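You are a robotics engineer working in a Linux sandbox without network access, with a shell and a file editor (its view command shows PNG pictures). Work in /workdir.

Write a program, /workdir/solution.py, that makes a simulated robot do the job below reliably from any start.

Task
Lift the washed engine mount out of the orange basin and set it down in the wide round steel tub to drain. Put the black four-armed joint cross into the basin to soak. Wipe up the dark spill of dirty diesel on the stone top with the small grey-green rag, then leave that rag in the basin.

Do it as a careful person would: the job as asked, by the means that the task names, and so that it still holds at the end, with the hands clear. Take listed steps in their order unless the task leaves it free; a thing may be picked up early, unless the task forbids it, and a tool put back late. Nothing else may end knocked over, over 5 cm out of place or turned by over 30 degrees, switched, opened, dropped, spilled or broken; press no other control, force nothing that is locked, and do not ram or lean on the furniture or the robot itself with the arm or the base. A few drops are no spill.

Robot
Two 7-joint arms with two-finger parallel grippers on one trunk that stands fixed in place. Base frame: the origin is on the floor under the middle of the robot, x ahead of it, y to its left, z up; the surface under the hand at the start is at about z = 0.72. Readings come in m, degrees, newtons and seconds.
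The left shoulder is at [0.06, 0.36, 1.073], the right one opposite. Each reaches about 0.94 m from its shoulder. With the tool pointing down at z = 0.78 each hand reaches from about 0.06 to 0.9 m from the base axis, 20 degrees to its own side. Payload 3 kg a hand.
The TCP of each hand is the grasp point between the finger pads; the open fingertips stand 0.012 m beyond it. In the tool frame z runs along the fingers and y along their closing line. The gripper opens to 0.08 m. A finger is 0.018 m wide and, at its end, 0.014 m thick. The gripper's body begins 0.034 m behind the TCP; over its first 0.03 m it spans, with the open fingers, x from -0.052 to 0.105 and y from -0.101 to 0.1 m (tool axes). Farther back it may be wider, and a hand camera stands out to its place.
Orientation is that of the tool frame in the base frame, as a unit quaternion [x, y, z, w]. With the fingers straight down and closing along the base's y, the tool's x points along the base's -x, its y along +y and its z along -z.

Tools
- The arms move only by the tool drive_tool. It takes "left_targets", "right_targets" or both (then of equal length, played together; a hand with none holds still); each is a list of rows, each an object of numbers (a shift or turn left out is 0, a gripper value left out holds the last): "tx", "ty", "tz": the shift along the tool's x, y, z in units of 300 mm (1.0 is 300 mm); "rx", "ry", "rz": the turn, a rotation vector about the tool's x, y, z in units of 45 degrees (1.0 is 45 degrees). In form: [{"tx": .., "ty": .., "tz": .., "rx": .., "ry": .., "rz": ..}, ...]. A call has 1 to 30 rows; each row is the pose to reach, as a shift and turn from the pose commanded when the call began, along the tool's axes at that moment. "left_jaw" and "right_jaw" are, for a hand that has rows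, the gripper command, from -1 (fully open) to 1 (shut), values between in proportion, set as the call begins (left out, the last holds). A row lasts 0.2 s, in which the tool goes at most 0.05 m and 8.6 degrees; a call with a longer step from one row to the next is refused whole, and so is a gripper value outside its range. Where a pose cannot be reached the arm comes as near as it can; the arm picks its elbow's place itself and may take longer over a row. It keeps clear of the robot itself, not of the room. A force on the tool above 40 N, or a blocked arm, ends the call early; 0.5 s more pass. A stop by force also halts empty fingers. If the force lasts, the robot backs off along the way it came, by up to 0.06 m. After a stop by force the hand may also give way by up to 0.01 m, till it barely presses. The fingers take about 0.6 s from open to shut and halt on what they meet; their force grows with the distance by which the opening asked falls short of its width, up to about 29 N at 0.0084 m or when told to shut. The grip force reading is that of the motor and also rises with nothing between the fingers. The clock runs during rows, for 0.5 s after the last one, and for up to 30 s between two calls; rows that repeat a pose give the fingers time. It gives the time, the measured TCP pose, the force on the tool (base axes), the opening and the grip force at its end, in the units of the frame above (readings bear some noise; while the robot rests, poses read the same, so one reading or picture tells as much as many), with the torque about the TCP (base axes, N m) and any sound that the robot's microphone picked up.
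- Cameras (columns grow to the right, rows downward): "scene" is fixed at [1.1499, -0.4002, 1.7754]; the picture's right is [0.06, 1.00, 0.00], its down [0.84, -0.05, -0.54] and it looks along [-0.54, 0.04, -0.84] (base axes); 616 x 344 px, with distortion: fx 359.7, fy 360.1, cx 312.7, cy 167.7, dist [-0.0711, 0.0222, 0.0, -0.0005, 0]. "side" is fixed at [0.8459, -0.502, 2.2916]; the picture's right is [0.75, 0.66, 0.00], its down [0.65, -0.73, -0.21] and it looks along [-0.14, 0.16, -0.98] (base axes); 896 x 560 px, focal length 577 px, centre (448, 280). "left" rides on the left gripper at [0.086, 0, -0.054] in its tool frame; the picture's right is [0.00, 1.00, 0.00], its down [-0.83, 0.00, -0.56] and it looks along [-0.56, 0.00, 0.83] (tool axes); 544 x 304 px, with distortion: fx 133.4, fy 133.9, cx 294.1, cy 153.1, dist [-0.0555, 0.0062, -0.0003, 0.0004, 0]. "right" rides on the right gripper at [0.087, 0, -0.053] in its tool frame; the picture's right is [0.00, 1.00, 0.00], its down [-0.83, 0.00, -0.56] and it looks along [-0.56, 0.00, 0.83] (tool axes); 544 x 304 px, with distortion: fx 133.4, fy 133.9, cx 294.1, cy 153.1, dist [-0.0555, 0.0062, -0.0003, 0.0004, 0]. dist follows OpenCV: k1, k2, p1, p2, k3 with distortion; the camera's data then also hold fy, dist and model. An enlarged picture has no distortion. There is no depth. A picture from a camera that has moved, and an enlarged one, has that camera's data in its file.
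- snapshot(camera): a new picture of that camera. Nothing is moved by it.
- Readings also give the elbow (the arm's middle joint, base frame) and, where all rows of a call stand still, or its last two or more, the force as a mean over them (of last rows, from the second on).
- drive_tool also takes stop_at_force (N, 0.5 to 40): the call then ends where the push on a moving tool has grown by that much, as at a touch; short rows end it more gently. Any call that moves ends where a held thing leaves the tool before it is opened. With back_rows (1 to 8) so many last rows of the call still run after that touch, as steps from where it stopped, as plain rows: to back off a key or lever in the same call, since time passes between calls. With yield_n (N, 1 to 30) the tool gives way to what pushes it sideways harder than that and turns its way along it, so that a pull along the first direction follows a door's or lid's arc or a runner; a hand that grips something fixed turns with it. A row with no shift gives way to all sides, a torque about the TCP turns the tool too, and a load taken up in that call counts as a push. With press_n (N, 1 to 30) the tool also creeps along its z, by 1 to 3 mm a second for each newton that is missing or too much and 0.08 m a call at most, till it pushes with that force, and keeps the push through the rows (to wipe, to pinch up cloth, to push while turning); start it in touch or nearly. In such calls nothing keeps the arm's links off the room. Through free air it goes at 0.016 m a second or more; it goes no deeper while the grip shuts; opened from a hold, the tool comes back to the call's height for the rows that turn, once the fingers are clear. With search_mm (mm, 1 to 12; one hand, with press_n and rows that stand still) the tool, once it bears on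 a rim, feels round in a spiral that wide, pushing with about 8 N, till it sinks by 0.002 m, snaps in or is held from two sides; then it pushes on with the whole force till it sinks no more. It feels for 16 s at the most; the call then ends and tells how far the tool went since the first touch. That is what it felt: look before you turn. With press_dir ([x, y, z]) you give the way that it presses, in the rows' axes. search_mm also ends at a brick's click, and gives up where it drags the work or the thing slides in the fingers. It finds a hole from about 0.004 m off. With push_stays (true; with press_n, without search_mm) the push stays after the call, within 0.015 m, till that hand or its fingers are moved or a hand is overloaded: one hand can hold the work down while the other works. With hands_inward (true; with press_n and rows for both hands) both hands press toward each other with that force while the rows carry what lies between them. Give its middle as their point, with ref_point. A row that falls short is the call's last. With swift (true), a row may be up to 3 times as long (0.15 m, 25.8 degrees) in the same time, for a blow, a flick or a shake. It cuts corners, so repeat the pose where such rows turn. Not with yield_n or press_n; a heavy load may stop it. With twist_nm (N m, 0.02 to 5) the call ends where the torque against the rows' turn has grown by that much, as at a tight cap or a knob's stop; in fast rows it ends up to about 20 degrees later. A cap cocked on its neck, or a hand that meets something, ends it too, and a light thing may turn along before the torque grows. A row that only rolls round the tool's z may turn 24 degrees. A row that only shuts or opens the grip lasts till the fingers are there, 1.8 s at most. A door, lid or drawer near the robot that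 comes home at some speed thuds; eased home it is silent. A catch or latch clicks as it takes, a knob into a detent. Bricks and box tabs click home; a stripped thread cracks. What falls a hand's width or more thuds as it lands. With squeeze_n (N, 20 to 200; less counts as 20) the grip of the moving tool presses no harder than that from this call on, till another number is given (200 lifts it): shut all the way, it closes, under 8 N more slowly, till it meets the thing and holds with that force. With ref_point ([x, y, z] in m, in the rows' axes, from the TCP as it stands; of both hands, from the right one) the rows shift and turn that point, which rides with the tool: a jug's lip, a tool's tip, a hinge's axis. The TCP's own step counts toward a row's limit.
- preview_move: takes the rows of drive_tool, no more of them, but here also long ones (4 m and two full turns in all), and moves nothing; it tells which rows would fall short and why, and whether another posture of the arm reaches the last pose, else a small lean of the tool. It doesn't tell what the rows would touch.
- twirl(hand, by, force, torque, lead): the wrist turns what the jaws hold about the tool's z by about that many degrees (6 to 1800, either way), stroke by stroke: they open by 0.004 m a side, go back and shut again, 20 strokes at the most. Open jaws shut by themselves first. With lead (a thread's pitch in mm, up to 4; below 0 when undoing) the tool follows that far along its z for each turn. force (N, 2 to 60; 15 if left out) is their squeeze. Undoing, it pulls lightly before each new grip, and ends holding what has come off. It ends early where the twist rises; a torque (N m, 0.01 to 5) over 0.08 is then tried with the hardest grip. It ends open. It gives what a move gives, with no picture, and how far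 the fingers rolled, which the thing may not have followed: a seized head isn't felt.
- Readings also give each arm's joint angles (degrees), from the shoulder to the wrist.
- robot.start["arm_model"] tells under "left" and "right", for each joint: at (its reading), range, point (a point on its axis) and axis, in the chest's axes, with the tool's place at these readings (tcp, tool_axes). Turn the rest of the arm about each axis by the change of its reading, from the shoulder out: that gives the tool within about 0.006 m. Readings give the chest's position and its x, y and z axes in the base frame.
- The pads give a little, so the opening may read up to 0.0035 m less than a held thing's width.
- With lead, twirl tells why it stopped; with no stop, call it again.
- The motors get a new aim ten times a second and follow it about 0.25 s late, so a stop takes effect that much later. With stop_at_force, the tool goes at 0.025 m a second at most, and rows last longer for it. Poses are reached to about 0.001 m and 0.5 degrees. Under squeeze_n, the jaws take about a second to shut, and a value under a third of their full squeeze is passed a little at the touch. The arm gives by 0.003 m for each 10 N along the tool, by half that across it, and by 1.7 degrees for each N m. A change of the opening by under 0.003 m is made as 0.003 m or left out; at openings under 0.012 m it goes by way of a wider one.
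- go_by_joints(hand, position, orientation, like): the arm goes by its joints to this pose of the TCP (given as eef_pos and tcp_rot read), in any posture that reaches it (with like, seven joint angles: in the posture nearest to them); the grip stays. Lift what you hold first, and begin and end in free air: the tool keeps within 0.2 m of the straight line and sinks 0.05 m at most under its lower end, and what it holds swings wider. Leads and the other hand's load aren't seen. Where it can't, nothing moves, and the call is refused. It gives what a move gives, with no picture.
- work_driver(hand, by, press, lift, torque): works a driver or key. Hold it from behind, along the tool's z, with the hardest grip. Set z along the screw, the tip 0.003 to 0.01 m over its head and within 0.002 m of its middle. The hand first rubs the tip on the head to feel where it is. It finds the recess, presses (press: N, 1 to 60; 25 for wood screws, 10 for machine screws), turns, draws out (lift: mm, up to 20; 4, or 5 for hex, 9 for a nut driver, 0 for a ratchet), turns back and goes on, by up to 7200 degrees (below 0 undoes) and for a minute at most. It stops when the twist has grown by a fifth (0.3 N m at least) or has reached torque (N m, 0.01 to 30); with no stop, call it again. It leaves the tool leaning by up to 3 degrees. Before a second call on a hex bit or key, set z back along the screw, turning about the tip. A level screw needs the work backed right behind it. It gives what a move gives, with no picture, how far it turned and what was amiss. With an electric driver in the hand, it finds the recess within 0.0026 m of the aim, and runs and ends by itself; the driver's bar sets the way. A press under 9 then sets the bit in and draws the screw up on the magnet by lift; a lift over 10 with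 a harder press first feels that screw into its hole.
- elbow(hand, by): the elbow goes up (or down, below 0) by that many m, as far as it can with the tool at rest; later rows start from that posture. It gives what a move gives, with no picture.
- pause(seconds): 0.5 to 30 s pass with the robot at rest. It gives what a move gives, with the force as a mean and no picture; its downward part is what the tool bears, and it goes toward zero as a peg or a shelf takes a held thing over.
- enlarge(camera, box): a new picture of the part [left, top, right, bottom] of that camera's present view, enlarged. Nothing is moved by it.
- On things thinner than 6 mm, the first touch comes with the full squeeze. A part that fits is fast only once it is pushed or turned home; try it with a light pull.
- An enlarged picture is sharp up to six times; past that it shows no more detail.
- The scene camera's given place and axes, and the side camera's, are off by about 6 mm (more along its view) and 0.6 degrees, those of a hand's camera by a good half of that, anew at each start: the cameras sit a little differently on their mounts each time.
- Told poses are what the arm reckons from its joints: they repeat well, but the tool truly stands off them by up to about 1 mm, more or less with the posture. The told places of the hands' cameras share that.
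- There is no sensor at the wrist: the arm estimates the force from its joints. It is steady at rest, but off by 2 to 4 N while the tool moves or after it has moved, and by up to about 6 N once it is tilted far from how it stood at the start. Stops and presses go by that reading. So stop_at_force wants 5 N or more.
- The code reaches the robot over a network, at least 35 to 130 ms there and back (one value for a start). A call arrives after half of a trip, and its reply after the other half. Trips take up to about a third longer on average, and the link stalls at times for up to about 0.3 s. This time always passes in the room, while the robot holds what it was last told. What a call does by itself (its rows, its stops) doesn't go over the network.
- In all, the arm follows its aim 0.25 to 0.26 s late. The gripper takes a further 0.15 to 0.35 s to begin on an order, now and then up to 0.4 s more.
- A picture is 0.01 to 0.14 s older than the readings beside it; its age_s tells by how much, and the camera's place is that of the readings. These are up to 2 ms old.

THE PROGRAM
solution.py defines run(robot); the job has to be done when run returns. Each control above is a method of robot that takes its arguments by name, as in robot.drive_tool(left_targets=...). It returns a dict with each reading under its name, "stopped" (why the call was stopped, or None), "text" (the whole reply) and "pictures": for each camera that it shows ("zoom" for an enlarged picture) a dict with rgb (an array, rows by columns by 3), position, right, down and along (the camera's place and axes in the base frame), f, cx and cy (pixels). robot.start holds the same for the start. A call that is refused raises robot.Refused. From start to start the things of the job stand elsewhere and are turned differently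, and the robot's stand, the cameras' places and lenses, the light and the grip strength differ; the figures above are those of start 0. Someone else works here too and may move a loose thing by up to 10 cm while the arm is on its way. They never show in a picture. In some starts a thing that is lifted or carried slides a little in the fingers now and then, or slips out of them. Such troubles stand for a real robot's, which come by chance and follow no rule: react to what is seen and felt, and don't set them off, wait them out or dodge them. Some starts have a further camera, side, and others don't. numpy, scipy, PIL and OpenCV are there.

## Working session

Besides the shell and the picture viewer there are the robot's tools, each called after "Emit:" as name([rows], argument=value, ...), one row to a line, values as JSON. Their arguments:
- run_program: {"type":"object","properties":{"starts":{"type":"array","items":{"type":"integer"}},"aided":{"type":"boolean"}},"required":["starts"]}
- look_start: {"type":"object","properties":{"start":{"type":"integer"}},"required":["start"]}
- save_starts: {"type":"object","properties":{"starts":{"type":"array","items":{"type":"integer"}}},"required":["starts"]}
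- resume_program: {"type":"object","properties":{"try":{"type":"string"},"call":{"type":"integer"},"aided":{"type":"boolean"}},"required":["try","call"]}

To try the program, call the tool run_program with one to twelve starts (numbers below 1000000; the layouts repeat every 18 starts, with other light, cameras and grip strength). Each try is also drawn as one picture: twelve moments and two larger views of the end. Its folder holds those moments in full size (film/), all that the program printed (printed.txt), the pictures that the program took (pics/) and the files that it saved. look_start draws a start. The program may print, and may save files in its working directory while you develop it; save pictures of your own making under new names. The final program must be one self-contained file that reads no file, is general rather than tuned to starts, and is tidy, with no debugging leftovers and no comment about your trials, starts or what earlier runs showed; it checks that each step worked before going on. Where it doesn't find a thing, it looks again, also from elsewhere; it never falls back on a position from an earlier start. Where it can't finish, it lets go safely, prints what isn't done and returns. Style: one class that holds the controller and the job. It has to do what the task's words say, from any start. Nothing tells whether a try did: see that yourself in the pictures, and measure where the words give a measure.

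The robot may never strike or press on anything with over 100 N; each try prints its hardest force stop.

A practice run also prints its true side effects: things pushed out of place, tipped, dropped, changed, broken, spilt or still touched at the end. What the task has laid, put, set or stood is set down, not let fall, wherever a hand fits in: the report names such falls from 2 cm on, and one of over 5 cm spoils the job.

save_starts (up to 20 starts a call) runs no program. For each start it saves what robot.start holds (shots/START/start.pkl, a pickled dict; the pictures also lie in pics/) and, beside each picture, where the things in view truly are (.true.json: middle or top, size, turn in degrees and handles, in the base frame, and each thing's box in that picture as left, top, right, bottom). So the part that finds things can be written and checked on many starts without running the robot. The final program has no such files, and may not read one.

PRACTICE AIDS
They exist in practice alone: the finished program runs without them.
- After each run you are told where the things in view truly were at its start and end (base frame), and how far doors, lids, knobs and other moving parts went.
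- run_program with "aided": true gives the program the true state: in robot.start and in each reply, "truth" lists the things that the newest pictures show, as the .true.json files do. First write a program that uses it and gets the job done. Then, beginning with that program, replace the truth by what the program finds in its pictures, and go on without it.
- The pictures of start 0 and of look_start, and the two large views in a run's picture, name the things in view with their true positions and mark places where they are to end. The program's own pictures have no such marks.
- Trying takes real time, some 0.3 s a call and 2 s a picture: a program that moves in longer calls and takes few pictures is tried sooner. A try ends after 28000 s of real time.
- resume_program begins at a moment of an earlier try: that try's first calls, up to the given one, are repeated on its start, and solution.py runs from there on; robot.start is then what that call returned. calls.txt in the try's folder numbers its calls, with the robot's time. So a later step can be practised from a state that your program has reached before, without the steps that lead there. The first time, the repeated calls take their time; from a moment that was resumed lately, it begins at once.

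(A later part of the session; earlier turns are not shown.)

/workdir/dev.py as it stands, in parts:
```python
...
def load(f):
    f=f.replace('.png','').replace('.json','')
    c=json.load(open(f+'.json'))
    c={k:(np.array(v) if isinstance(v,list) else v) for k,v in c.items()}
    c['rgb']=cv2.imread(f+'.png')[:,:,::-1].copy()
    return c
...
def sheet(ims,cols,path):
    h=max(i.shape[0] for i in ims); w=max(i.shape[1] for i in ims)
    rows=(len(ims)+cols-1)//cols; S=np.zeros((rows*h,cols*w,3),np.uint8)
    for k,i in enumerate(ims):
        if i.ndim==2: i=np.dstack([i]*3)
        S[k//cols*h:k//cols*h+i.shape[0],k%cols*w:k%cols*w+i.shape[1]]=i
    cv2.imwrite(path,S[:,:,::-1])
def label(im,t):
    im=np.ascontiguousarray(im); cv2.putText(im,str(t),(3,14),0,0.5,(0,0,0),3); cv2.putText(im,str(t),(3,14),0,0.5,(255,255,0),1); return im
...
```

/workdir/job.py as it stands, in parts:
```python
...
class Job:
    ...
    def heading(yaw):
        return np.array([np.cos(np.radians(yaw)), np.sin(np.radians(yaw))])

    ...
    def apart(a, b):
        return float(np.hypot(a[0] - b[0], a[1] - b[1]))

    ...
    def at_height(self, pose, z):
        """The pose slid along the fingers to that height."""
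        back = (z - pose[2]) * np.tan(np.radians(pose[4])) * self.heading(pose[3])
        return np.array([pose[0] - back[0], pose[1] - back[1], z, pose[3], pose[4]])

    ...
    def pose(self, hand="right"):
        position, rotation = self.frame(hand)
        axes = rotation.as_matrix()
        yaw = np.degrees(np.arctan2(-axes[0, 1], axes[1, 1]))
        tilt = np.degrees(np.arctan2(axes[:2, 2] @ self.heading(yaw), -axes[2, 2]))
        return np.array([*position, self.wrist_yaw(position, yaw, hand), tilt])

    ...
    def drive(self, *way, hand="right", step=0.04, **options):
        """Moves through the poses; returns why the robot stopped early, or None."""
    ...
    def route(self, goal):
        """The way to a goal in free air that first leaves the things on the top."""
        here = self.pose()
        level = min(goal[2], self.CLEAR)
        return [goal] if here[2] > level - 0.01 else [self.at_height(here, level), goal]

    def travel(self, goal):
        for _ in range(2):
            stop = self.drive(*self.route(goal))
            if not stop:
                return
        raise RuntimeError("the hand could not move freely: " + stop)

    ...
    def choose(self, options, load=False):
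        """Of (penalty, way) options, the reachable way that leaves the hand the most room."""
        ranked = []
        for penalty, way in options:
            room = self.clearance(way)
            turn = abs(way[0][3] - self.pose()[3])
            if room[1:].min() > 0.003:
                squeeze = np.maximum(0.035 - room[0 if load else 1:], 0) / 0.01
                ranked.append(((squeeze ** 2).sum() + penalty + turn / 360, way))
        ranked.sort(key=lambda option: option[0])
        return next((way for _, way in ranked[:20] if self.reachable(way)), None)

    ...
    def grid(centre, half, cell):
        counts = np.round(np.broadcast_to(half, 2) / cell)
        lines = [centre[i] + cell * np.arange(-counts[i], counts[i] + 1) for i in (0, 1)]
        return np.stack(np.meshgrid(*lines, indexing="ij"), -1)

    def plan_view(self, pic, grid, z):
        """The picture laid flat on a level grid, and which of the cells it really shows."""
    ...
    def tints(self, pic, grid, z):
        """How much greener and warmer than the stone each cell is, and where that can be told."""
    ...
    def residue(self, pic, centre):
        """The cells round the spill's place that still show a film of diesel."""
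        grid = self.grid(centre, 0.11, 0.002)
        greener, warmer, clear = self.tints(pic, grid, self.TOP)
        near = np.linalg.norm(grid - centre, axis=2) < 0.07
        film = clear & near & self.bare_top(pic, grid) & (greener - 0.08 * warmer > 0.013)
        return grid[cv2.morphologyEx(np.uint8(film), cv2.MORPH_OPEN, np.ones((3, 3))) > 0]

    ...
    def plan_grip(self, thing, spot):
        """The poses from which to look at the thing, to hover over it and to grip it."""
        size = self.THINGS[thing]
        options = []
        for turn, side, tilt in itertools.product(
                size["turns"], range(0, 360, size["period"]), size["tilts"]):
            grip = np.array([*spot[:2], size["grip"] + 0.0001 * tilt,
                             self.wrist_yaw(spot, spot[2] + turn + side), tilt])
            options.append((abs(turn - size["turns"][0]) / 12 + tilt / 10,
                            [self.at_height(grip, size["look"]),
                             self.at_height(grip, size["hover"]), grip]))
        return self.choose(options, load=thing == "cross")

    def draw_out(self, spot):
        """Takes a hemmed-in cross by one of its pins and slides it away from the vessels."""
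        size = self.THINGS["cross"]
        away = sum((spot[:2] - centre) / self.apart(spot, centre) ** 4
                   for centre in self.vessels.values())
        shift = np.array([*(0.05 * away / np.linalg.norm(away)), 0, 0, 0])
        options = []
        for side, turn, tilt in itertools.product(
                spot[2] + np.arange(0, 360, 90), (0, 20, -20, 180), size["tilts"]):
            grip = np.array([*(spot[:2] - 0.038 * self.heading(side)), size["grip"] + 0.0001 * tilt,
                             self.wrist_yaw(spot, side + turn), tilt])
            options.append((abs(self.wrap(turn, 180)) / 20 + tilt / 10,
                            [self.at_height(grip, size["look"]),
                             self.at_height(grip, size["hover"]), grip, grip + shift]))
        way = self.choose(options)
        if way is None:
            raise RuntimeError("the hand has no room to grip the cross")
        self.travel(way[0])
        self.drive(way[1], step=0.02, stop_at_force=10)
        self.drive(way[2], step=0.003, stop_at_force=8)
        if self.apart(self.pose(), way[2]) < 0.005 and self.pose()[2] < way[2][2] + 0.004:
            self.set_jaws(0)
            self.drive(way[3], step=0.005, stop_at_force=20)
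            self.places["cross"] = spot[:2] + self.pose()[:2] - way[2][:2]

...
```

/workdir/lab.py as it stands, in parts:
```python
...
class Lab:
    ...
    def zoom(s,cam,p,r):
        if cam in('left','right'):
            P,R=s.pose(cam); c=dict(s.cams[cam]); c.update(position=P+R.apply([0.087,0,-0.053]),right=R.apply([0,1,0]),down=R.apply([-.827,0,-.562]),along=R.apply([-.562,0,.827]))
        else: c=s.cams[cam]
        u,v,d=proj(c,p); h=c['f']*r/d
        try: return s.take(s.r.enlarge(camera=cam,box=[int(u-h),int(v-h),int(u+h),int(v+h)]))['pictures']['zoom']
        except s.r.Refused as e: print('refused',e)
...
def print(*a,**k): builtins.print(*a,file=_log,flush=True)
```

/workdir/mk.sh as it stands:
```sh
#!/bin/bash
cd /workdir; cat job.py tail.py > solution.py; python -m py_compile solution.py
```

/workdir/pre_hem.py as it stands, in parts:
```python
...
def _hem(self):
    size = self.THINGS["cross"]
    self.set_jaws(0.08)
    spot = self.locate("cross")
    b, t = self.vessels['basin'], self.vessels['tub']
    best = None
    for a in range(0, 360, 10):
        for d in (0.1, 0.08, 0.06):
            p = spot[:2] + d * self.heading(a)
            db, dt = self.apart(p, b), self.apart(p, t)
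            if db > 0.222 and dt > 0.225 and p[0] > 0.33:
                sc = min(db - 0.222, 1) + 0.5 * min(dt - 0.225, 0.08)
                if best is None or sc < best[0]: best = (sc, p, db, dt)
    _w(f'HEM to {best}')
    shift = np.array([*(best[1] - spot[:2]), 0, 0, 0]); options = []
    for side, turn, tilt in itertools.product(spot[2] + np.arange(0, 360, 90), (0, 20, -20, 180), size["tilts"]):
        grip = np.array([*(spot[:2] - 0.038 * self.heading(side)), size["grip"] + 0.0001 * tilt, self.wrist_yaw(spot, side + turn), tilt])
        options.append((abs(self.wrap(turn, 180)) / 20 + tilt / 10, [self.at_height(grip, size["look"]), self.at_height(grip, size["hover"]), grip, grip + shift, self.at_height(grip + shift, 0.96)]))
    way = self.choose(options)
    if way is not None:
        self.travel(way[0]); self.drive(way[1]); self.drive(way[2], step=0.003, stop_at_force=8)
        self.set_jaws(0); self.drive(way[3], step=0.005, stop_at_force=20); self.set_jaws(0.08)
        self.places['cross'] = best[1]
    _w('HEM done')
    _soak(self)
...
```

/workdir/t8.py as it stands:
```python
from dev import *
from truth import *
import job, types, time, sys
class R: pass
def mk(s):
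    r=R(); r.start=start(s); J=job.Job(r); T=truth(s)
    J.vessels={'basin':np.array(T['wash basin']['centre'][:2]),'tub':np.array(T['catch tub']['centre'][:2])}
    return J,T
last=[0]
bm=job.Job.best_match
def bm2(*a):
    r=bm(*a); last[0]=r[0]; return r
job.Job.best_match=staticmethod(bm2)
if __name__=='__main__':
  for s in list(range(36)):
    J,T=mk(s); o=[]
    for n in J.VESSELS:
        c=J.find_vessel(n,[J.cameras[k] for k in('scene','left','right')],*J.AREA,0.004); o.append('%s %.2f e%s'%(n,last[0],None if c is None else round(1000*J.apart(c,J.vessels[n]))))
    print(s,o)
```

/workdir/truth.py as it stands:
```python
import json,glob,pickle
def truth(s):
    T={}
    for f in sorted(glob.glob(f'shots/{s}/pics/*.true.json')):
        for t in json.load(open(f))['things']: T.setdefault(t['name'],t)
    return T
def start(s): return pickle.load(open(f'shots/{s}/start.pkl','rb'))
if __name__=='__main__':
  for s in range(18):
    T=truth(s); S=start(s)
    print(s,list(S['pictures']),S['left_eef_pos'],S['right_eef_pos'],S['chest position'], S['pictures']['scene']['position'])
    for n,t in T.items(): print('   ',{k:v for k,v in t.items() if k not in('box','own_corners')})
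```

Emit:
resume_program(try="017_start14", call=79)

```text
start 14: the program ran to its end; ended at 145 s after 105 calls; force stops 0; side effects: none; picture: runs/019_start14/film.png
truly, at the start (base frame, m): engine mount middle [0.617, -0.519, 0.793], turned 120.0 degrees; catch tub middle [0.7, -0.132, 0.76], turned -90.0 degrees; universal joint cross middle [0.34, -0.332, 0.733], turned -90.0 degrees; wash basin middle [0.57, -0.522, 0.789], turned -90.0 degrees; small rag middle [0.422, -0.025, 0.729], its own corners [[0.389, -0.065, 0.72], [0.391, -0.065, 0.72], [0.39, -0.066, 0.723], [0.39, -0.062, 0.728]], 23% lying open; stud nut middle [0.61, -0.482, 0.832], turned 120.0 degrees; mount bracket middle [0.55, 0.245, 0.745], turned -90.0 degrees; emery paper middle [0.507, -0.495, 0.734], its own corners [[0.501, -0.524, 0.724], [0.538, -0.491, 0.724], [0.512, -0.465, 0.724], [0.475, -0.498, 0.73]], 82% lying open; stud nut middle [0.646, -0.544, 0.832], turned 120.0 degrees
truly, at the end (base frame, m): engine mount middle [0.698, -0.12, 0.793], turned -180.0 degrees; catch tub middle [0.7, -0.132, 0.76], turned -90.0 degrees; universal joint cross middle [0.318, -0.343, 0.733], turned -67.0 degrees; wash basin middle [0.569, -0.521, 0.789], turned -90.0 degrees; small rag middle [0.422, -0.025, 0.729], its own corners [[0.389, -0.065, 0.72], [0.391, -0.065, 0.72], [0.39, -0.066, 0.723], [0.39, -0.062, 0.728]], 23% lying open; emery paper middle [0.508, -0.494, 0.734], its own corners [[0.499, -0.523, 0.724], [0.539, -0.492, 0.724], [0.515, -0.465, 0.724], [0.476, -0.496, 0.729]], 81% lying open; emery paper middle [0.51, -0.537, 0.731], its own corners [[0.5, -0.564, 0.724], [0.54, -0.535, 0.724], [0.521, -0.509, 0.724], [0.48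, -0.538, 0.727]], 92% lying open; pebble middle [0.484, 0.621, 0.952], turned 42.0 degrees; wash rag middle [0.528, -0.612, 0.733], its own corners [[0.499, -0.64, 0.75], [0.56, -0.642, 0.741], [0.558, -0.582, 0.724], [0.496, -0.581, 0.729]], 96% lying open
[-37.3, -68.1, 101.5, 173.8, 91.6, 59.7, 42.6] [-0.129, -0.114, 1.1759] [  0.301  -0.295   0.821 -69.913   9.771]
[[0.293, -0.272, 0.96, -69.913, 9.771]] right hand would fall short: row 1, 2, 3, 4 (row 1: joint 4 at its end (1 is at the shoulder); short by 0.031 m and 0.0 degrees; another posture of the arm reaches the last pose)
[[0.35, -0.29, 0.96, -70.0, 10.0]] every row is in reach
[[0.3, -0.295, 0.96, -70.0, 0.0]] right hand would fall short: row 1, 2, 3, 4 (row 1: joint 4 at its end (1 is at the shoulder); short by 0.031 m and 2.0 degrees; another posture of the arm reaches the last pose)
None [-46.2, -71.0, 62.6, 161.9, 58.3, 79.8, 40.1]
None [-50.9, -49.9, 59.1, 153.7, 45.9, 66.5, -26.6]
-0.5 0.74:ooooo 0.85:.oooo 0.92:.oooo 0.98:ooooo 1.1:ooooo
-0.36 0.74:.oooo 0.85:...oo 0.92:...oo 0.98:..ooo 1.1:ooooo
-0.25 0.74:ooooo 0.85:..ooo 0.92:..ooo 0.98:ooooo 1.1:ooooo
-0.15 0.74:ooooo 0.85:ooooo 0.92:ooooo 0.98:ooooo 1.1:ooooo
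```

```bash
cd /workdir && python - <<'EOF'
s=open('job.py').read()
def rep(a,b,n=1):
    global s
    assert s.count(a)==n,(a,s.count(a)); s=s.replace(a,b)
rep('''        for _ in range(2):
            stop = self.drive(*self.route(goal))
            if not stop:
                return
        raise''','''        """Goes to a goal; where the arm is too folded or stretched, it eases that first."""
        for _ in range(3):
            stop = self.drive(*self.route(goal))
            if not stop:
                return
            arm = self.pose()[:2] - self.SHOULDERS["right"]
            ease = 0.04 * arm / np.linalg.norm(arm) * np.sign(0.5 - np.linalg.norm(arm))
            self.drive(self.pose() + (*ease, 0.02, 0, 0), step=0.005, stop_at_force=10)
        raise''')
rep("ranked[:20]","ranked[:40]")
a=s.index("        away = sum((spot[:2] - centre)"); b=s.index("        options = []\n        for side, turn, tilt")
s=s[:a]+'''
        def room(shift):
            gaps = [self.apart(spot[:2] + shift[:2], centre) - self.VESSELS[name]["edges"][1]
                    for name, centre in self.vessels.items()]
            return min(*gaps, 0.08 + shift[0])

        shift = max((np.array([*(0.06 * self.heading(yaw)), 0, 0, 0]) for yaw in range(0, 360, 15)),
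                    key=room)
'''+s[b:]
rep('''                            [self.at_height(grip, size["look"]),
                             self.at_height(grip, size["hover"]), grip, grip + shift]))''',
'''                            [self.at_height(grip, size["look"]), self.at_height(grip, size["hover"]),
                             grip, grip + shift, self.at_height(grip + shift, self.CLEAR)]))''')
rep('''"""Takes a hemmed-in cross by one of its pins and slides it away from the vessels."""''','''"""Slides a hemmed-in cross by a pin away from the vessels, but not to the front edge."""''')
open('job.py','w').write(s)
EOF
./mk.sh
```

```text
(no output)
```

Emit:
run_program(starts=[105,106,107,100,101,102,103,104,108,109,110,111])

```text
start 105: the program ran to its end; ended at 293 s after 157 calls; force stops 0; side effects: none; picture: runs/020_start105/film.png
truly, at the start (base frame, m): engine mount middle [0.748, -0.467, 0.793], turned 120.0 degrees; catch tub middle [0.831, -0.08, 0.76], turned -90.0 degrees; universal joint cross middle [0.328, -0.387, 0.733], turned 111.0 degrees; wash basin middle [0.701, -0.47, 0.789], turned -90.0 degrees; small rag middle [0.422, 0.075, 0.729], its own corners [[0.389, 0.035, 0.72], [0.391, 0.035, 0.72], [0.39, 0.034, 0.723], [0.39, 0.038, 0.728]], 23% lying open
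truly, at the end (base frame, m): engine mount middle [0.79, -0.08, 0.793], turned 180.0 degrees; catch tub middle [0.831, -0.08, 0.76], turned -90.0 degrees; universal joint cross middle [0.732, -0.486, 0.737], turned -135.0 degrees; wash basin middle [0.701, -0.47, 0.789], turned -90.0 degrees; small rag middle [0.691, -0.423, 0.742], its own corners [[0.715, -0.469, 0.749], [0.716, -0.467, 0.749], [0.714, -0.471, 0.749], [0.704, -0.475, 0.753]], 18% lying open

start 106: the program ran to its end; ended at 253 s after 129 calls; force stops 0; side effects: none; picture: runs/020_start106/film.png
truly, at the start (base frame, m): engine mount middle [0.742, -0.567, 0.793], turned 120.0 degrees; catch tub middle [0.825, -0.18, 0.76], turned -90.0 degrees; universal joint cross middle [0.358, -0.508, 0.733], turned -34.0 degrees; wash basin middle [0.695, -0.57, 0.789], turned -90.0 degrees; small rag middle [0.422, -0.025, 0.729], its own corners [[0.389, -0.065, 0.72], [0.391, -0.065, 0.72], [0.39, -0.066, 0.723], [0.39, -0.062, 0.728]], 23% lying open
truly, at the end (base frame, m): engine mount middle [0.823, -0.166, 0.793], turned -180.0 degrees; catch tub middle [0.825, -0.18, 0.76], turned -90.0 degrees; universal joint cross middle [0.73, -0.586, 0.737], turned -91.0 degrees; wash basin middle [0.695, -0.57, 0.789], turned -90.0 degrees; small rag middle [0.692, -0.52, 0.741], its own corners [[0.64, -0.544, 0.736], [0.639, -0.545, 0.737], [0.639, -0.544, 0.738], [0.645, -0.53, 0.751]], 19% lying open; pebble middle [0.484, 0.621, 0.952], turned 42.0 degrees

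start 107: the program ran to its end; ended at 256 s after 139 calls; force stops 0; side effects: none; picture: runs/020_start107/film.png
truly, at the start (base frame, m): engine mount middle [0.617, -0.645, 0.793], turned 120.0 degrees; catch tub middle [0.708, -0.181, 0.76], turned -5.0 degrees; universal joint cross middle [0.341, -0.334, 0.733], turned 166.0 degrees; wash basin middle [0.57, -0.648, 0.789], turned -90.0 degrees; small rag middle [0.422, -0.025, 0.729], its own corners [[0.389, -0.065, 0.72], [0.391, -0.065, 0.72], [0.39, -0.066, 0.723], [0.39, -0.062, 0.728]], 23% lying open; stud nut middle [0.61, -0.608, 0.832], turned 120.0 degrees; stud nut middle [0.646, -0.67, 0.832], turned 120.0 degrees; mount bracket middle [0.55, 0.119, 0.745], turned -90.0 degrees; emery paper middle [0.507, -0.621, 0.734], its own corners [[0.5, -0.65, 0.724], [0.538, -0.617, 0.724], [0.513, -0.591, 0.724], [0.475, -0.624, 0.73]], 85% lying open
truly, at the end (base frame, m): engine mount middle [0.706, -0.165, 0.793], turned -180.0 degrees; catch tub middle [0.708, -0.181, 0.76], turned -5.0 degrees; universal joint cross middle [0.612, -0.675, 0.737], turned 142.0 degrees; wash basin middle [0.57, -0.648, 0.789], turned -90.0 degrees; small rag middle [0.572, -0.604, 0.736], its own corners [[0.524, -0.631, 0.724], [0.524, -0.632, 0.725], [0.524, -0.617, 0.752], [0.524, -0.609, 0.756]], 20% lying open; pebble middle [0.484, 0.621, 0.952], turned 42.0 degrees

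start 100: the program ran to its end; ended at 271 s after 145 calls; force stops 0; side effects: none; picture: runs/020_start100/film.png
truly, at the start (base frame, m): engine mount middle [0.617, -0.656, 0.793], turned 120.0 degrees; catch tub middle [0.656, -0.25, 0.76], turned -85.0 degrees; universal joint cross middle [0.34, -0.469, 0.733], turned -90.0 degrees; wash basin middle [0.57, -0.659, 0.789], turned -90.0 degrees; small rag middle [0.422, 0.025, 0.729], its own corners [[0.389, -0.015, 0.72], [0.391, -0.015, 0.72], [0.39, -0.016, 0.723], [0.39, -0.012, 0.728]], 23% lying open; stud nut middle [0.61, -0.619, 0.832], turned 120.0 degrees; mount bracket middle [0.55, 0.107, 0.745], turned -90.0 degrees; emery paper middle [0.507, -0.632, 0.734], its own corners [[0.501, -0.661, 0.724], [0.538, -0.628, 0.724], [0.512, -0.602, 0.724], [0.475, -0.636, 0.73]], 85% lying open; stud nut middle [0.646, -0.681, 0.832], turned 120.0 degrees
truly, at the end (base frame, m): engine mount middle [0.659, -0.233, 0.793], turned 180.0 degrees; catch tub middle [0.656, -0.25, 0.76], turned -85.0 degrees; universal joint cross middle [0.612, -0.681, 0.737], turned -39.0 degrees; wash basin middle [0.57, -0.659, 0.789], turned -90.0 degrees; small rag middle [0.57, -0.616, 0.736], its own corners [[0.518, -0.642, 0.732], [0.52, -0.643, 0.732], [0.52, -0.642, 0.733], [0.519, -0.638, 0.737]], 21% lying open; pebble middle [0.484, 0.671, 0.952], turned 42.0 degrees

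start 101: the program ran to its end; ended at 464 s after 211 calls; force stops 0; side effects: none; picture: runs/020_start101/film.png
truly, at the start (base frame, m): engine mount middle [0.617, -0.549, 0.793], turned 120.0 degrees; catch tub middle [0.7, -0.162, 0.76], turned -90.0 degrees; universal joint cross middle [0.364, -0.239, 0.733], turned -77.0 degrees; wash basin middle [0.57, -0.552, 0.789], turned -90.0 degrees; small rag middle [0.422, 0.025, 0.729], its own corners [[0.389, -0.015, 0.72], [0.391, -0.015, 0.72], [0.39, -0.016, 0.723], [0.39, -0.012, 0.728]], 23% lying open; stud nut middle [0.61, -0.512, 0.832], turned 120.0 degrees; stud nut middle [0.646, -0.574, 0.832], turned 120.0 degrees; emery paper middle [0.508, -0.525, 0.734], its own corners [[0.501, -0.554, 0.724], [0.538, -0.521, 0.724], [0.512, -0.495, 0.724], [0.475, -0.528, 0.73]], 83% lying open; wash rag middle [0.529, -0.643, 0.733], its own corners [[0.5, -0.671, 0.75], [0.562, -0.672, 0.741], [0.559, -0.613, 0.724], [0.497, -0.611, 0.729]], 97% lying open; mount bracket middle [0.55, 0.215, 0.745], turned -90.0 degrees
truly, at the end (base frame, m): engine mount middle [0.699, -0.141, 0.793], turned -180.0 degrees; catch tub middle [0.7, -0.162, 0.76], turned -90.0 degrees; universal joint cross middle [0.612, -0.565, 0.737], turned -45.0 degrees; wash basin middle [0.57, -0.552, 0.789], turned -90.0 degrees; small rag middle [0.578, -0.502, 0.746], its own corners [[0.607, -0.544, 0.743], [0.612, -0.543, 0.747], [0.611, -0.546, 0.75], [0.602, -0.55, 0.757]], 18% lying open; pebble middle [0.484, 0.671, 0.952], turned 42.0 degrees; emery paper middle [0.508, -0.525, 0.734], its own corners [[0.501, -0.554, 0.724], [0.538, -0.521, 0.724], [0.512, -0.495, 0.724], [0.475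, -0.528, 0.73]], 83% lying open

start 102: the program ran to its end; ended at 77 s after 53 calls; force stops 0; side effects: none; picture: runs/020_start102/film.png
truly, at the start (base frame, m): engine mount middle [0.617, -0.598, 0.793], turned 120.0 degrees; catch tub middle [0.702, -0.128, 0.76], turned 90.0 degrees; universal joint cross middle [0.455, -0.287, 0.733], turned -118.0 degrees; wash basin middle [0.57, -0.601, 0.789], turned -90.0 degrees; small rag middle [0.422, 0.075, 0.729], its own corners [[0.389, 0.035, 0.72], [0.391, 0.035, 0.72], [0.39, 0.034, 0.723], [0.39, 0.038, 0.728]], 23% lying open; stud nut middle [0.61, -0.561, 0.832], turned 120.0 degrees; stud nut middle [0.646, -0.623, 0.832], turned 120.0 degrees; emery paper middle [0.507, -0.574, 0.734], its own corners [[0.5, -0.603, 0.724], [0.538, -0.57, 0.724], [0.512, -0.544, 0.724], [0.475, -0.577, 0.73]], 83% lying open
truly, at the end (base frame, m): engine mount middle [0.704, -0.109, 0.793], turned 180.0 degrees; catch tub middle [0.702, -0.128, 0.76], turned 90.0 degrees; universal joint cross middle [0.523, -0.287, 0.733], turned -111.0 degrees; wash basin middle [0.57, -0.601, 0.789], turned -90.0 degrees; small rag middle [0.422, 0.075, 0.729], its own corners [[0.389, 0.035, 0.72], [0.391, 0.035, 0.72], [0.39, 0.034, 0.723], [0.39, 0.038, 0.728]], 23% lying open; emery paper middle [0.507, -0.574, 0.734], its own corners [[0.5, -0.603, 0.724], [0.538, -0.57, 0.724], [0.512, -0.544, 0.724], [0.475, -0.577, 0.73]], 83% lying open
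Stopped, as the hand has no room to grip the cross. Not done: put the joint cross into the basin; wipe up the spill; leave the rag in the basin.

start 103: the program ran to its end; ended at 255 s after 129 calls; force stops 0; side effects: none; picture: runs/020_start103/film.png
truly, at the start (base frame, m): engine mount middle [0.667, -0.607, 0.793], turned 120.0 degrees; catch tub middle [0.75, -0.22, 0.76], turned -90.0 degrees; universal joint cross middle [0.485, -0.267, 0.733], turned -22.0 degrees; wash basin middle [0.62, -0.61, 0.789], turned -90.0 degrees; small rag middle [0.472, 0.025, 0.729], its own corners [[0.439, -0.015, 0.72], [0.441, -0.015, 0.72], [0.44, -0.016, 0.723], [0.44, -0.012, 0.728]], 23% lying open; mount bracket middle [0.6, 0.157, 0.745], turned -90.0 degrees; stud nut middle [0.66, -0.57, 0.832], turned 120.0 degrees; emery paper middle [0.557, -0.583, 0.734], its own corners [[0.551, -0.612, 0.724], [0.588, -0.579, 0.724], [0.562, -0.553, 0.724], [0.525, -0.586, 0.73]], 83% lying open; stud nut middle [0.696, -0.632, 0.832], turned 120.0 degrees
truly, at the end (base frame, m): engine mount middle [0.739, -0.203, 0.793], turned -180.0 degrees; catch tub middle [0.75, -0.22, 0.76], turned -90.0 degrees; universal joint cross middle [0.659, -0.625, 0.737], turned -45.0 degrees; wash basin middle [0.62, -0.61, 0.789], turned -90.0 degrees; small rag middle [0.62, -0.565, 0.742], its own corners [[0.645, -0.612, 0.751], [0.646, -0.61, 0.751], [0.646, -0.612, 0.751], [0.639, -0.616, 0.752]], 17% lying open; pebble middle [0.534, 0.671, 0.952], turned 42.0 degrees

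start 104: the program ran to its end; ended at 251 s after 131 calls; force stops 0; side effects: none; picture: runs/020_start104/film.png
truly, at the start (base frame, m): engine mount middle [0.617, -0.519, 0.793], turned 120.0 degrees; catch tub middle [0.7, -0.132, 0.76], turned -90.0 degrees; universal joint cross middle [0.34, -0.332, 0.733], turned -90.0 degrees; wash basin middle [0.57, -0.522, 0.789], turned -90.0 degrees; small rag middle [0.422, -0.025, 0.729], its own corners [[0.389, -0.065, 0.72], [0.391, -0.065, 0.72], [0.39, -0.066, 0.723], [0.39, -0.062, 0.728]], 23% lying open; stud nut middle [0.61, -0.482, 0.832], turned 120.0 degrees; emery paper middle [0.507, -0.495, 0.734], its own corners [[0.501, -0.524, 0.724], [0.538, -0.491, 0.724], [0.512, -0.465, 0.724], [0.475, -0.498, 0.73]], 82% lying open; stud nut middle [0.646, -0.544, 0.832], turned 120.0 degrees
truly, at the end (base frame, m): engine mount middle [0.688, -0.106, 0.793], turned 180.0 degrees; catch tub middle [0.7, -0.132, 0.76], turned -90.0 degrees; universal joint cross middle [0.614, -0.537, 0.737], turned -45.0 degrees; wash basin middle [0.57, -0.522, 0.789], turned -90.0 degrees; small rag middle [0.577, -0.473, 0.741], its own corners [[0.604, -0.518, 0.748], [0.604, -0.517, 0.748], [0.603, -0.518, 0.749], [0.588, -0.525, 0.748]], 18% lying open; pebble middle [0.484, 0.621, 0.952], turned 42.0 degrees; emery paper middle [0.507, -0.495, 0.734], its own corners [[0.501, -0.524, 0.724], [0.538, -0.491, 0.724], [0.512, -0.465, 0.724], [0.475, -0.498, 0.73]], 82% lying open

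start 108: the program ran to its end; ended at 262 s after 131 calls; force stops 0; side effects: none; picture: runs/020_start108/film.png
truly, at the start (base frame, m): engine mount middle [0.738, -0.517, 0.793], turned 120.0 degrees; catch tub middle [0.688, -0.05, 0.76], turned 4.0 degrees; universal joint cross middle [0.352, -0.368, 0.733], turned 163.0 degrees; wash basin middle [0.691, -0.52, 0.789], turned -90.0 degrees; small rag middle [0.472, 0.025, 0.729], its own corners [[0.439, -0.015, 0.72], [0.441, -0.015, 0.72], [0.44, -0.016, 0.723], [0.44, -0.012, 0.728]], 23% lying open
truly, at the end (base frame, m): engine mount middle [0.68, -0.029, 0.793], turned -180.0 degrees; catch tub middle [0.688, -0.05, 0.76], turned 4.0 degrees; universal joint cross middle [0.729, -0.533, 0.737], turned 135.0 degrees; wash basin middle [0.691, -0.52, 0.789], turned -90.0 degrees; small rag middle [0.694, -0.47, 0.741], its own corners [[0.728, -0.51, 0.739], [0.729, -0.509, 0.739], [0.728, -0.51, 0.746], [0.718, -0.519, 0.751]], 19% lying open; pebble middle [0.534, 0.671, 0.952], turned 42.0 degrees

start 109: the program ran to its end; ended at 267 s after 139 calls; force stops 0; side effects: none; picture: runs/020_start109/film.png
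truly, at the start (base frame, m): engine mount middle [0.617, -0.685, 0.793], turned 120.0 degrees; catch tub middle [0.716, -0.238, 0.76], turned 82.0 degrees; universal joint cross middle [0.428, -0.315, 0.733], turned 40.0 degrees; wash basin middle [0.57, -0.688, 0.789], turned -90.0 degrees; small rag middle [0.422, -0.025, 0.729], its own corners [[0.389, -0.065, 0.72], [0.391, -0.065, 0.72], [0.39, -0.066, 0.723], [0.39, -0.062, 0.728]], 23% lying open; mount bracket middle [0.55, 0.079, 0.745], turned -90.0 degrees
truly, at the end (base frame, m): engine mount middle [0.715, -0.221, 0.793], turned -180.0 degrees; catch tub middle [0.716, -0.238, 0.76], turned 82.0 degrees; universal joint cross middle [0.61, -0.704, 0.737], turned 45.0 degrees; wash basin middle [0.57, -0.688, 0.789], turned -90.0 degrees; small rag middle [0.57, -0.643, 0.74], its own corners [[0.598, -0.687, 0.749], [0.599, -0.686, 0.749], [0.598, -0.688, 0.75], [0.59, -0.693, 0.749]], 18% lying open; pebble middle [0.484, 0.621, 0.952], turned 42.0 degrees

start 110: the program ran to its end; ended at 262 s after 129 calls; force stops 0; side effects: none; picture: runs/020_start110/film.png
truly, at the start (base frame, m): engine mount middle [0.667, -0.631, 0.793], turned 120.0 degrees; catch tub middle [0.675, -0.213, 0.76], turned -2.0 degrees; universal joint cross middle [0.451, -0.314, 0.733], turned 0.0 degrees; wash basin middle [0.62, -0.634, 0.789], turned -90.0 degrees; small rag middle [0.472, 0.025, 0.729], its own corners [[0.439, -0.015, 0.72], [0.441, -0.015, 0.72], [0.44, -0.016, 0.723], [0.44, -0.012, 0.728]], 23% lying open; stud nut middle [0.66, -0.594, 0.832], turned 120.0 degrees; emery paper middle [0.558, -0.607, 0.734], its own corners [[0.552, -0.637,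 0.724], [0.589, -0.603, 0.724], [0.563, -0.578, 0.724], [0.526, -0.611, 0.73]], 82% lying open; stud nut middle [0.696, -0.656, 0.832], turned 120.0 degrees
truly, at the end (base frame, m): engine mount middle [0.678, -0.198, 0.793], turned -180.0 degrees; catch tub middle [0.675, -0.213, 0.76], turned -2.0 degrees; universal joint cross middle [0.655, -0.644, 0.737], turned -45.0 degrees; wash basin middle [0.62, -0.634, 0.789], turned -90.0 degrees; small rag middle [0.614, -0.582, 0.74], its own corners [[0.633, -0.634, 0.748], [0.633, -0.632, 0.749], [0.63, -0.636, 0.748], [0.626, -0.638, 0.748]], 19% lying open; pebble middle [0.534, 0.671, 0.952], turned 42.0 degrees

start 111: the program ran to its end; ended at 263 s after 139 calls; force stops 0; side effects: none; picture: runs/020_start111/film.png
truly, at the start (base frame, m): engine mount middle [0.617, -0.657, 0.793], turned 120.0 degrees; catch tub middle [0.7, -0.27, 0.76], turned -90.0 degrees; universal joint cross middle [0.388, -0.344, 0.733], turned 155.0 degrees; wash basin middle [0.57, -0.66, 0.789], turned -90.0 degrees; small rag middle [0.422, 0.025, 0.729], its own corners [[0.389, -0.015, 0.72], [0.391, -0.015, 0.72], [0.39, -0.016, 0.723], [0.39, -0.012, 0.728]], 23% lying open; stud nut middle [0.61, -0.62, 0.832], turned 120.0 degrees; mount bracket middle [0.55, 0.106, 0.745], turned -90.0 degrees
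truly, at the end (base frame, m): engine mount middle [0.703, -0.249, 0.793], turned -180.0 degrees; catch tub middle [0.7, -0.27, 0.76], turned -90.0 degrees; universal joint cross middle [0.615, -0.682, 0.737], turned 142.0 degrees; wash basin middle [0.57, -0.66, 0.789], turned -90.0 degrees; small rag middle [0.574, -0.611, 0.737], its own corners [[0.521, -0.634, 0.735], [0.524, -0.633, 0.735], [0.521, -0.629, 0.737], [0.522, -0.616, 0.743]], 20% lying open; pebble middle [0.484, 0.671, 0.952], turned 42.0 degrees
```

```bash
cd /workdir; python sm.py 020; awk '/> soak_cross/{p=1} p{print}' runs/020_start102/log.txt | grep -v "best_match" | cut -c1-200 | uniq -c | head -30
```

```text
020_start100 locate m1 x2 r2 rub1 [88]LEFT [89]lost | vmin 0.30 | 
020_start101 locate m1 x1 r4 rub3 [69]nocross resleft<(87, 2)> resleft<(29, 2)> | vmin 0.27 | 
020_start102 locate m1 x2 r0 rub0 [69]nocross | vmin 0.37 | Stopped, as the hand has no room to grip the cross. Not done: put the joint cross into the basin; wipe up the spill; leave the rag in the basin.
020_start103 locate m1 x1 r2 rub1 | vmin 0.28 | 
020_start104 locate m1 x1 r2 rub1 [69]nocross | vmin 0.27 | 
020_start105 locate m2 x1 r2 rub1 [40]LEFT [41]lost [93]nocross | vmin 0.32 | 
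020_start106 locate m1 x1 r2 rub1 | vmin 0.30 | 
020_start107 locate m1 x2 r2 rub1 | vmin 0.29 | 
020_start108 locate m1 x1 r2 rub1 [69]nocross | vmin 0.33 | 
020_start109 locate m1 x2 r2 rub1 | vmin 0.26 | 
020_start110 locate m1 x1 r2 rub1 | vmin 0.28 | 
020_start111 locate m1 x2 r2 rub1 | vmin 0.26 | 
      1 > soak_cross  
      1   > fetch cross 
      1     set_jaws 0.080  -> None | t=54.8 p=[0.701,-0.126,1.035,0.344,-0.229] F=[1.0, -0.2, -0.5] o=0.08 g=0.1
      1     > locate cross 
      1       drive [0.420,0.000,1.120,0,0]  -> None | t=56.9 p=[0.42,0.001,1.12,-0.23,0.116] F=[1.4, -0.8, -0.8] o=0.08 g=0.1
      1       find_cross <pic right> [0.480,0.000] [0.210,0.220]  -> None
      1       drive [0.420,-0.330,1.120,0,0]  -> None | t=59.9 p=[0.42,-0.33,1.118,-0.115,-0.115] F=[-0.7, -0.6, -1.1] o=0.08 g=0.1
      1       find_cross <pic right> [0.480,-0.330] [0.210,0.220]  -> [0.454,-0.285,65.]
      1       drive [0.454,-0.285,0.980,0,0]  -> None | t=61.8 p=[0.454,-0.285,0.98,0.344,-0.115] F=[-0.3, -0.4, 0.3] o=0.08 g=0.1
      1       find_cross <pic right> [0.454,-0.285,65.] 0.120  -> [0.455,-0.285,65.]
      1     < locate  -> [0.455,-0.285,65.]
      1     reachable  -> True
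      1     choose  -> [[0.455,-0.285,0.98,-70.,0.],[0.455,-0.285,0.8,-70.,0.],[0.455,-0.285,0.737,-70.,0.]]
      1     drive [0.455,-0.285,0.98,-70.,0.]  -> None | t=65.0 p=[0.456,-0.285,0.98,-70.369,0.132] F=[0.1, 1.5, -0.4] o=0.08 g=0.1
      1     find_cross <pic right> [0.455,-0.285,65.] 0.030  -> [0.456,-0.287,60.]
      1     reachable  -> True
      1     choose  -> [[0.456,-0.287,0.98,-75.,0.],[0.456,-0.287,0.8,-75.,0.],[0.456,-0.287,0.737,-75.,0.]]
      1     drive [0.456,-0.287,0.98,-75.,0.]  -> None | t=66.1 p=[0.457,-0.287,0.98,-74.565,-0.278] F=[0.4, 0.2, 0.0] o=0.08 g=0.2
      1     drive [0.456,-0.287,0.8,-75.,0.] step=0.030 -> None | t=67.9 p=[0.455,-0.287,0.8,-75.047,0.14] F=[0.5, 0.9, 0.7] o=0.08 g=0.0
      1     find_cross <pic right> [0.456,-0.287,60.] 0.030 lenient=True -> [0.479,-0.286,65.]
      1     set_jaws 0.080  -> None | t=69.5 p=[0.455,-0.287,0.8,-75.047,0.231] F=[0.2, 0.6, -0.3] o=0.08 g=0.0
      1     > locate cross 
      1       drive [0.455,-0.287,0.96,-75.047,0.231] [0.479,-0.286,0.980,0,0]  -> None | t=73.0 p=[0.48,-0.287,0.98,0.115,0.] F=[1.3, 0.1, -1.2] o=0.08 g=0.1
      1       find_cross <pic right> [0.479,-0.286,65.] 0.120  -> [0.523,-0.285,70.]
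      1     < locate  -> [0.523,-0.285,70.]
      1     choose  -> None
      1     > draw_out [0.523,-0.285,70.] 
      1       choose  -> None
      1 > withdraw  
      1   set_jaws 0.080  -> None | t=75.4 p=[0.48,-0.287,0.98,-0.115,-0.] F=[1.3, 0.3, -1.1] o=0.08 g=0.1
```

View /workdir/v/s.png

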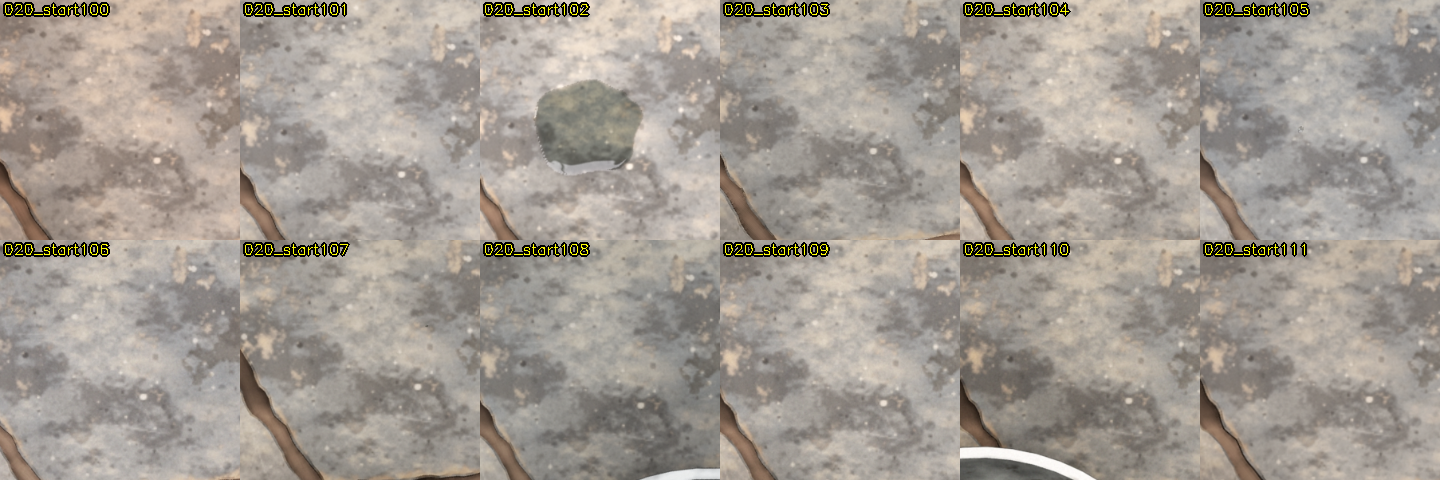

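```bash
cd /workdir && grep -n "residue\|find_spill\|END" runs/020_start101/log.txt | cut -c1-200; cat > t13.py <<'EOF'
from t8 import *
import re
run=sys.argv[1]; d='runs/'+run; s=int(run.split('start')[1])%18
J,T=mk(s); L=open(d+'/log.txt').read()
views={k:np.array(eval(v)) for k,v in re.findall(r"'(left|scene|side)': '(\[[^\]]*\])'",L.split('spill=')[-1])}
print(views); ims=[]
c0=load(d+'/pics/000_scene')
for f in sorted(glob.glob(d+'/pics/*zoom.png')):
    p=load(f)
    cam='scene' if np.allclose(p['position'],c0['position'],atol=1e-3) else 'left' if p['position'][1]>0.2 else 'side' if p['position'][2]>1.6 else None
    if cam not in views: continue
    p['camera']=cam; c=views[cam]; g=J.grid(c,0.11,0.002)
    gr,wa,cl=J.tints(p,g,0.72); r=J.residue(p,c)
    a=cv2.resize(J.plan_view(p,J.grid(c,0.11,0.001),0.72)[0].astype(np.uint8),(222,222))
    b=cv2.resize(np.clip((gr-0.08*wa+0.01)/0.04*255,0,255).astype(np.uint8),(222,222),interpolation=0)
    ims.append(np.vstack([label(a,f'{f[-12:-9]} {cam} {len(r)}'),np.dstack([b]*3)]))
sheet(ims[:8],8,'v/a.png')
EOF
python t13.py 020_start101
```

```text
3:  find_spill <pic left> [0.480,-0.080] 0.220  -> [0.395,-0.125]
5:  find_spill <pic scene> [0.480,-0.080] 0.220  -> [0.391,-0.127]
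6:  find_spill <pic side> [0.480,-0.080] 0.220  -> [0.398,-0.124]
185:  residue <pic left> [0.395,-0.125]  -> <(87, 2)>
186:  residue <pic scene> [0.391,-0.127]  -> []
187:  residue <pic side> [0.398,-0.124]  -> []
237:  residue <pic left> [0.395,-0.125]  -> <(29, 2)>
238:  residue <pic scene> [0.391,-0.127]  -> []
239:  residue <pic side> [0.398,-0.124]  -> []
289:  residue <pic left> [0.395,-0.125]  -> []
290:  residue <pic scene> [0.391,-0.127]  -> []
291:  residue <pic side> [0.398,-0.124]  -> []
317:END vessels={'basin': '[0.572,-0.552]', 'tub': '[0.698,-0.158]'} spill={'left': '[0.395,-0.125]', 'scene': '[0.391,-0.127]', 'side': '[0.398,-0.124]'} cpu=7
{'left': array([ 0.395, -0.125]), 'scene': array([ 0.391, -0.127]), 'side': array([ 0.398, -0.124])}
```

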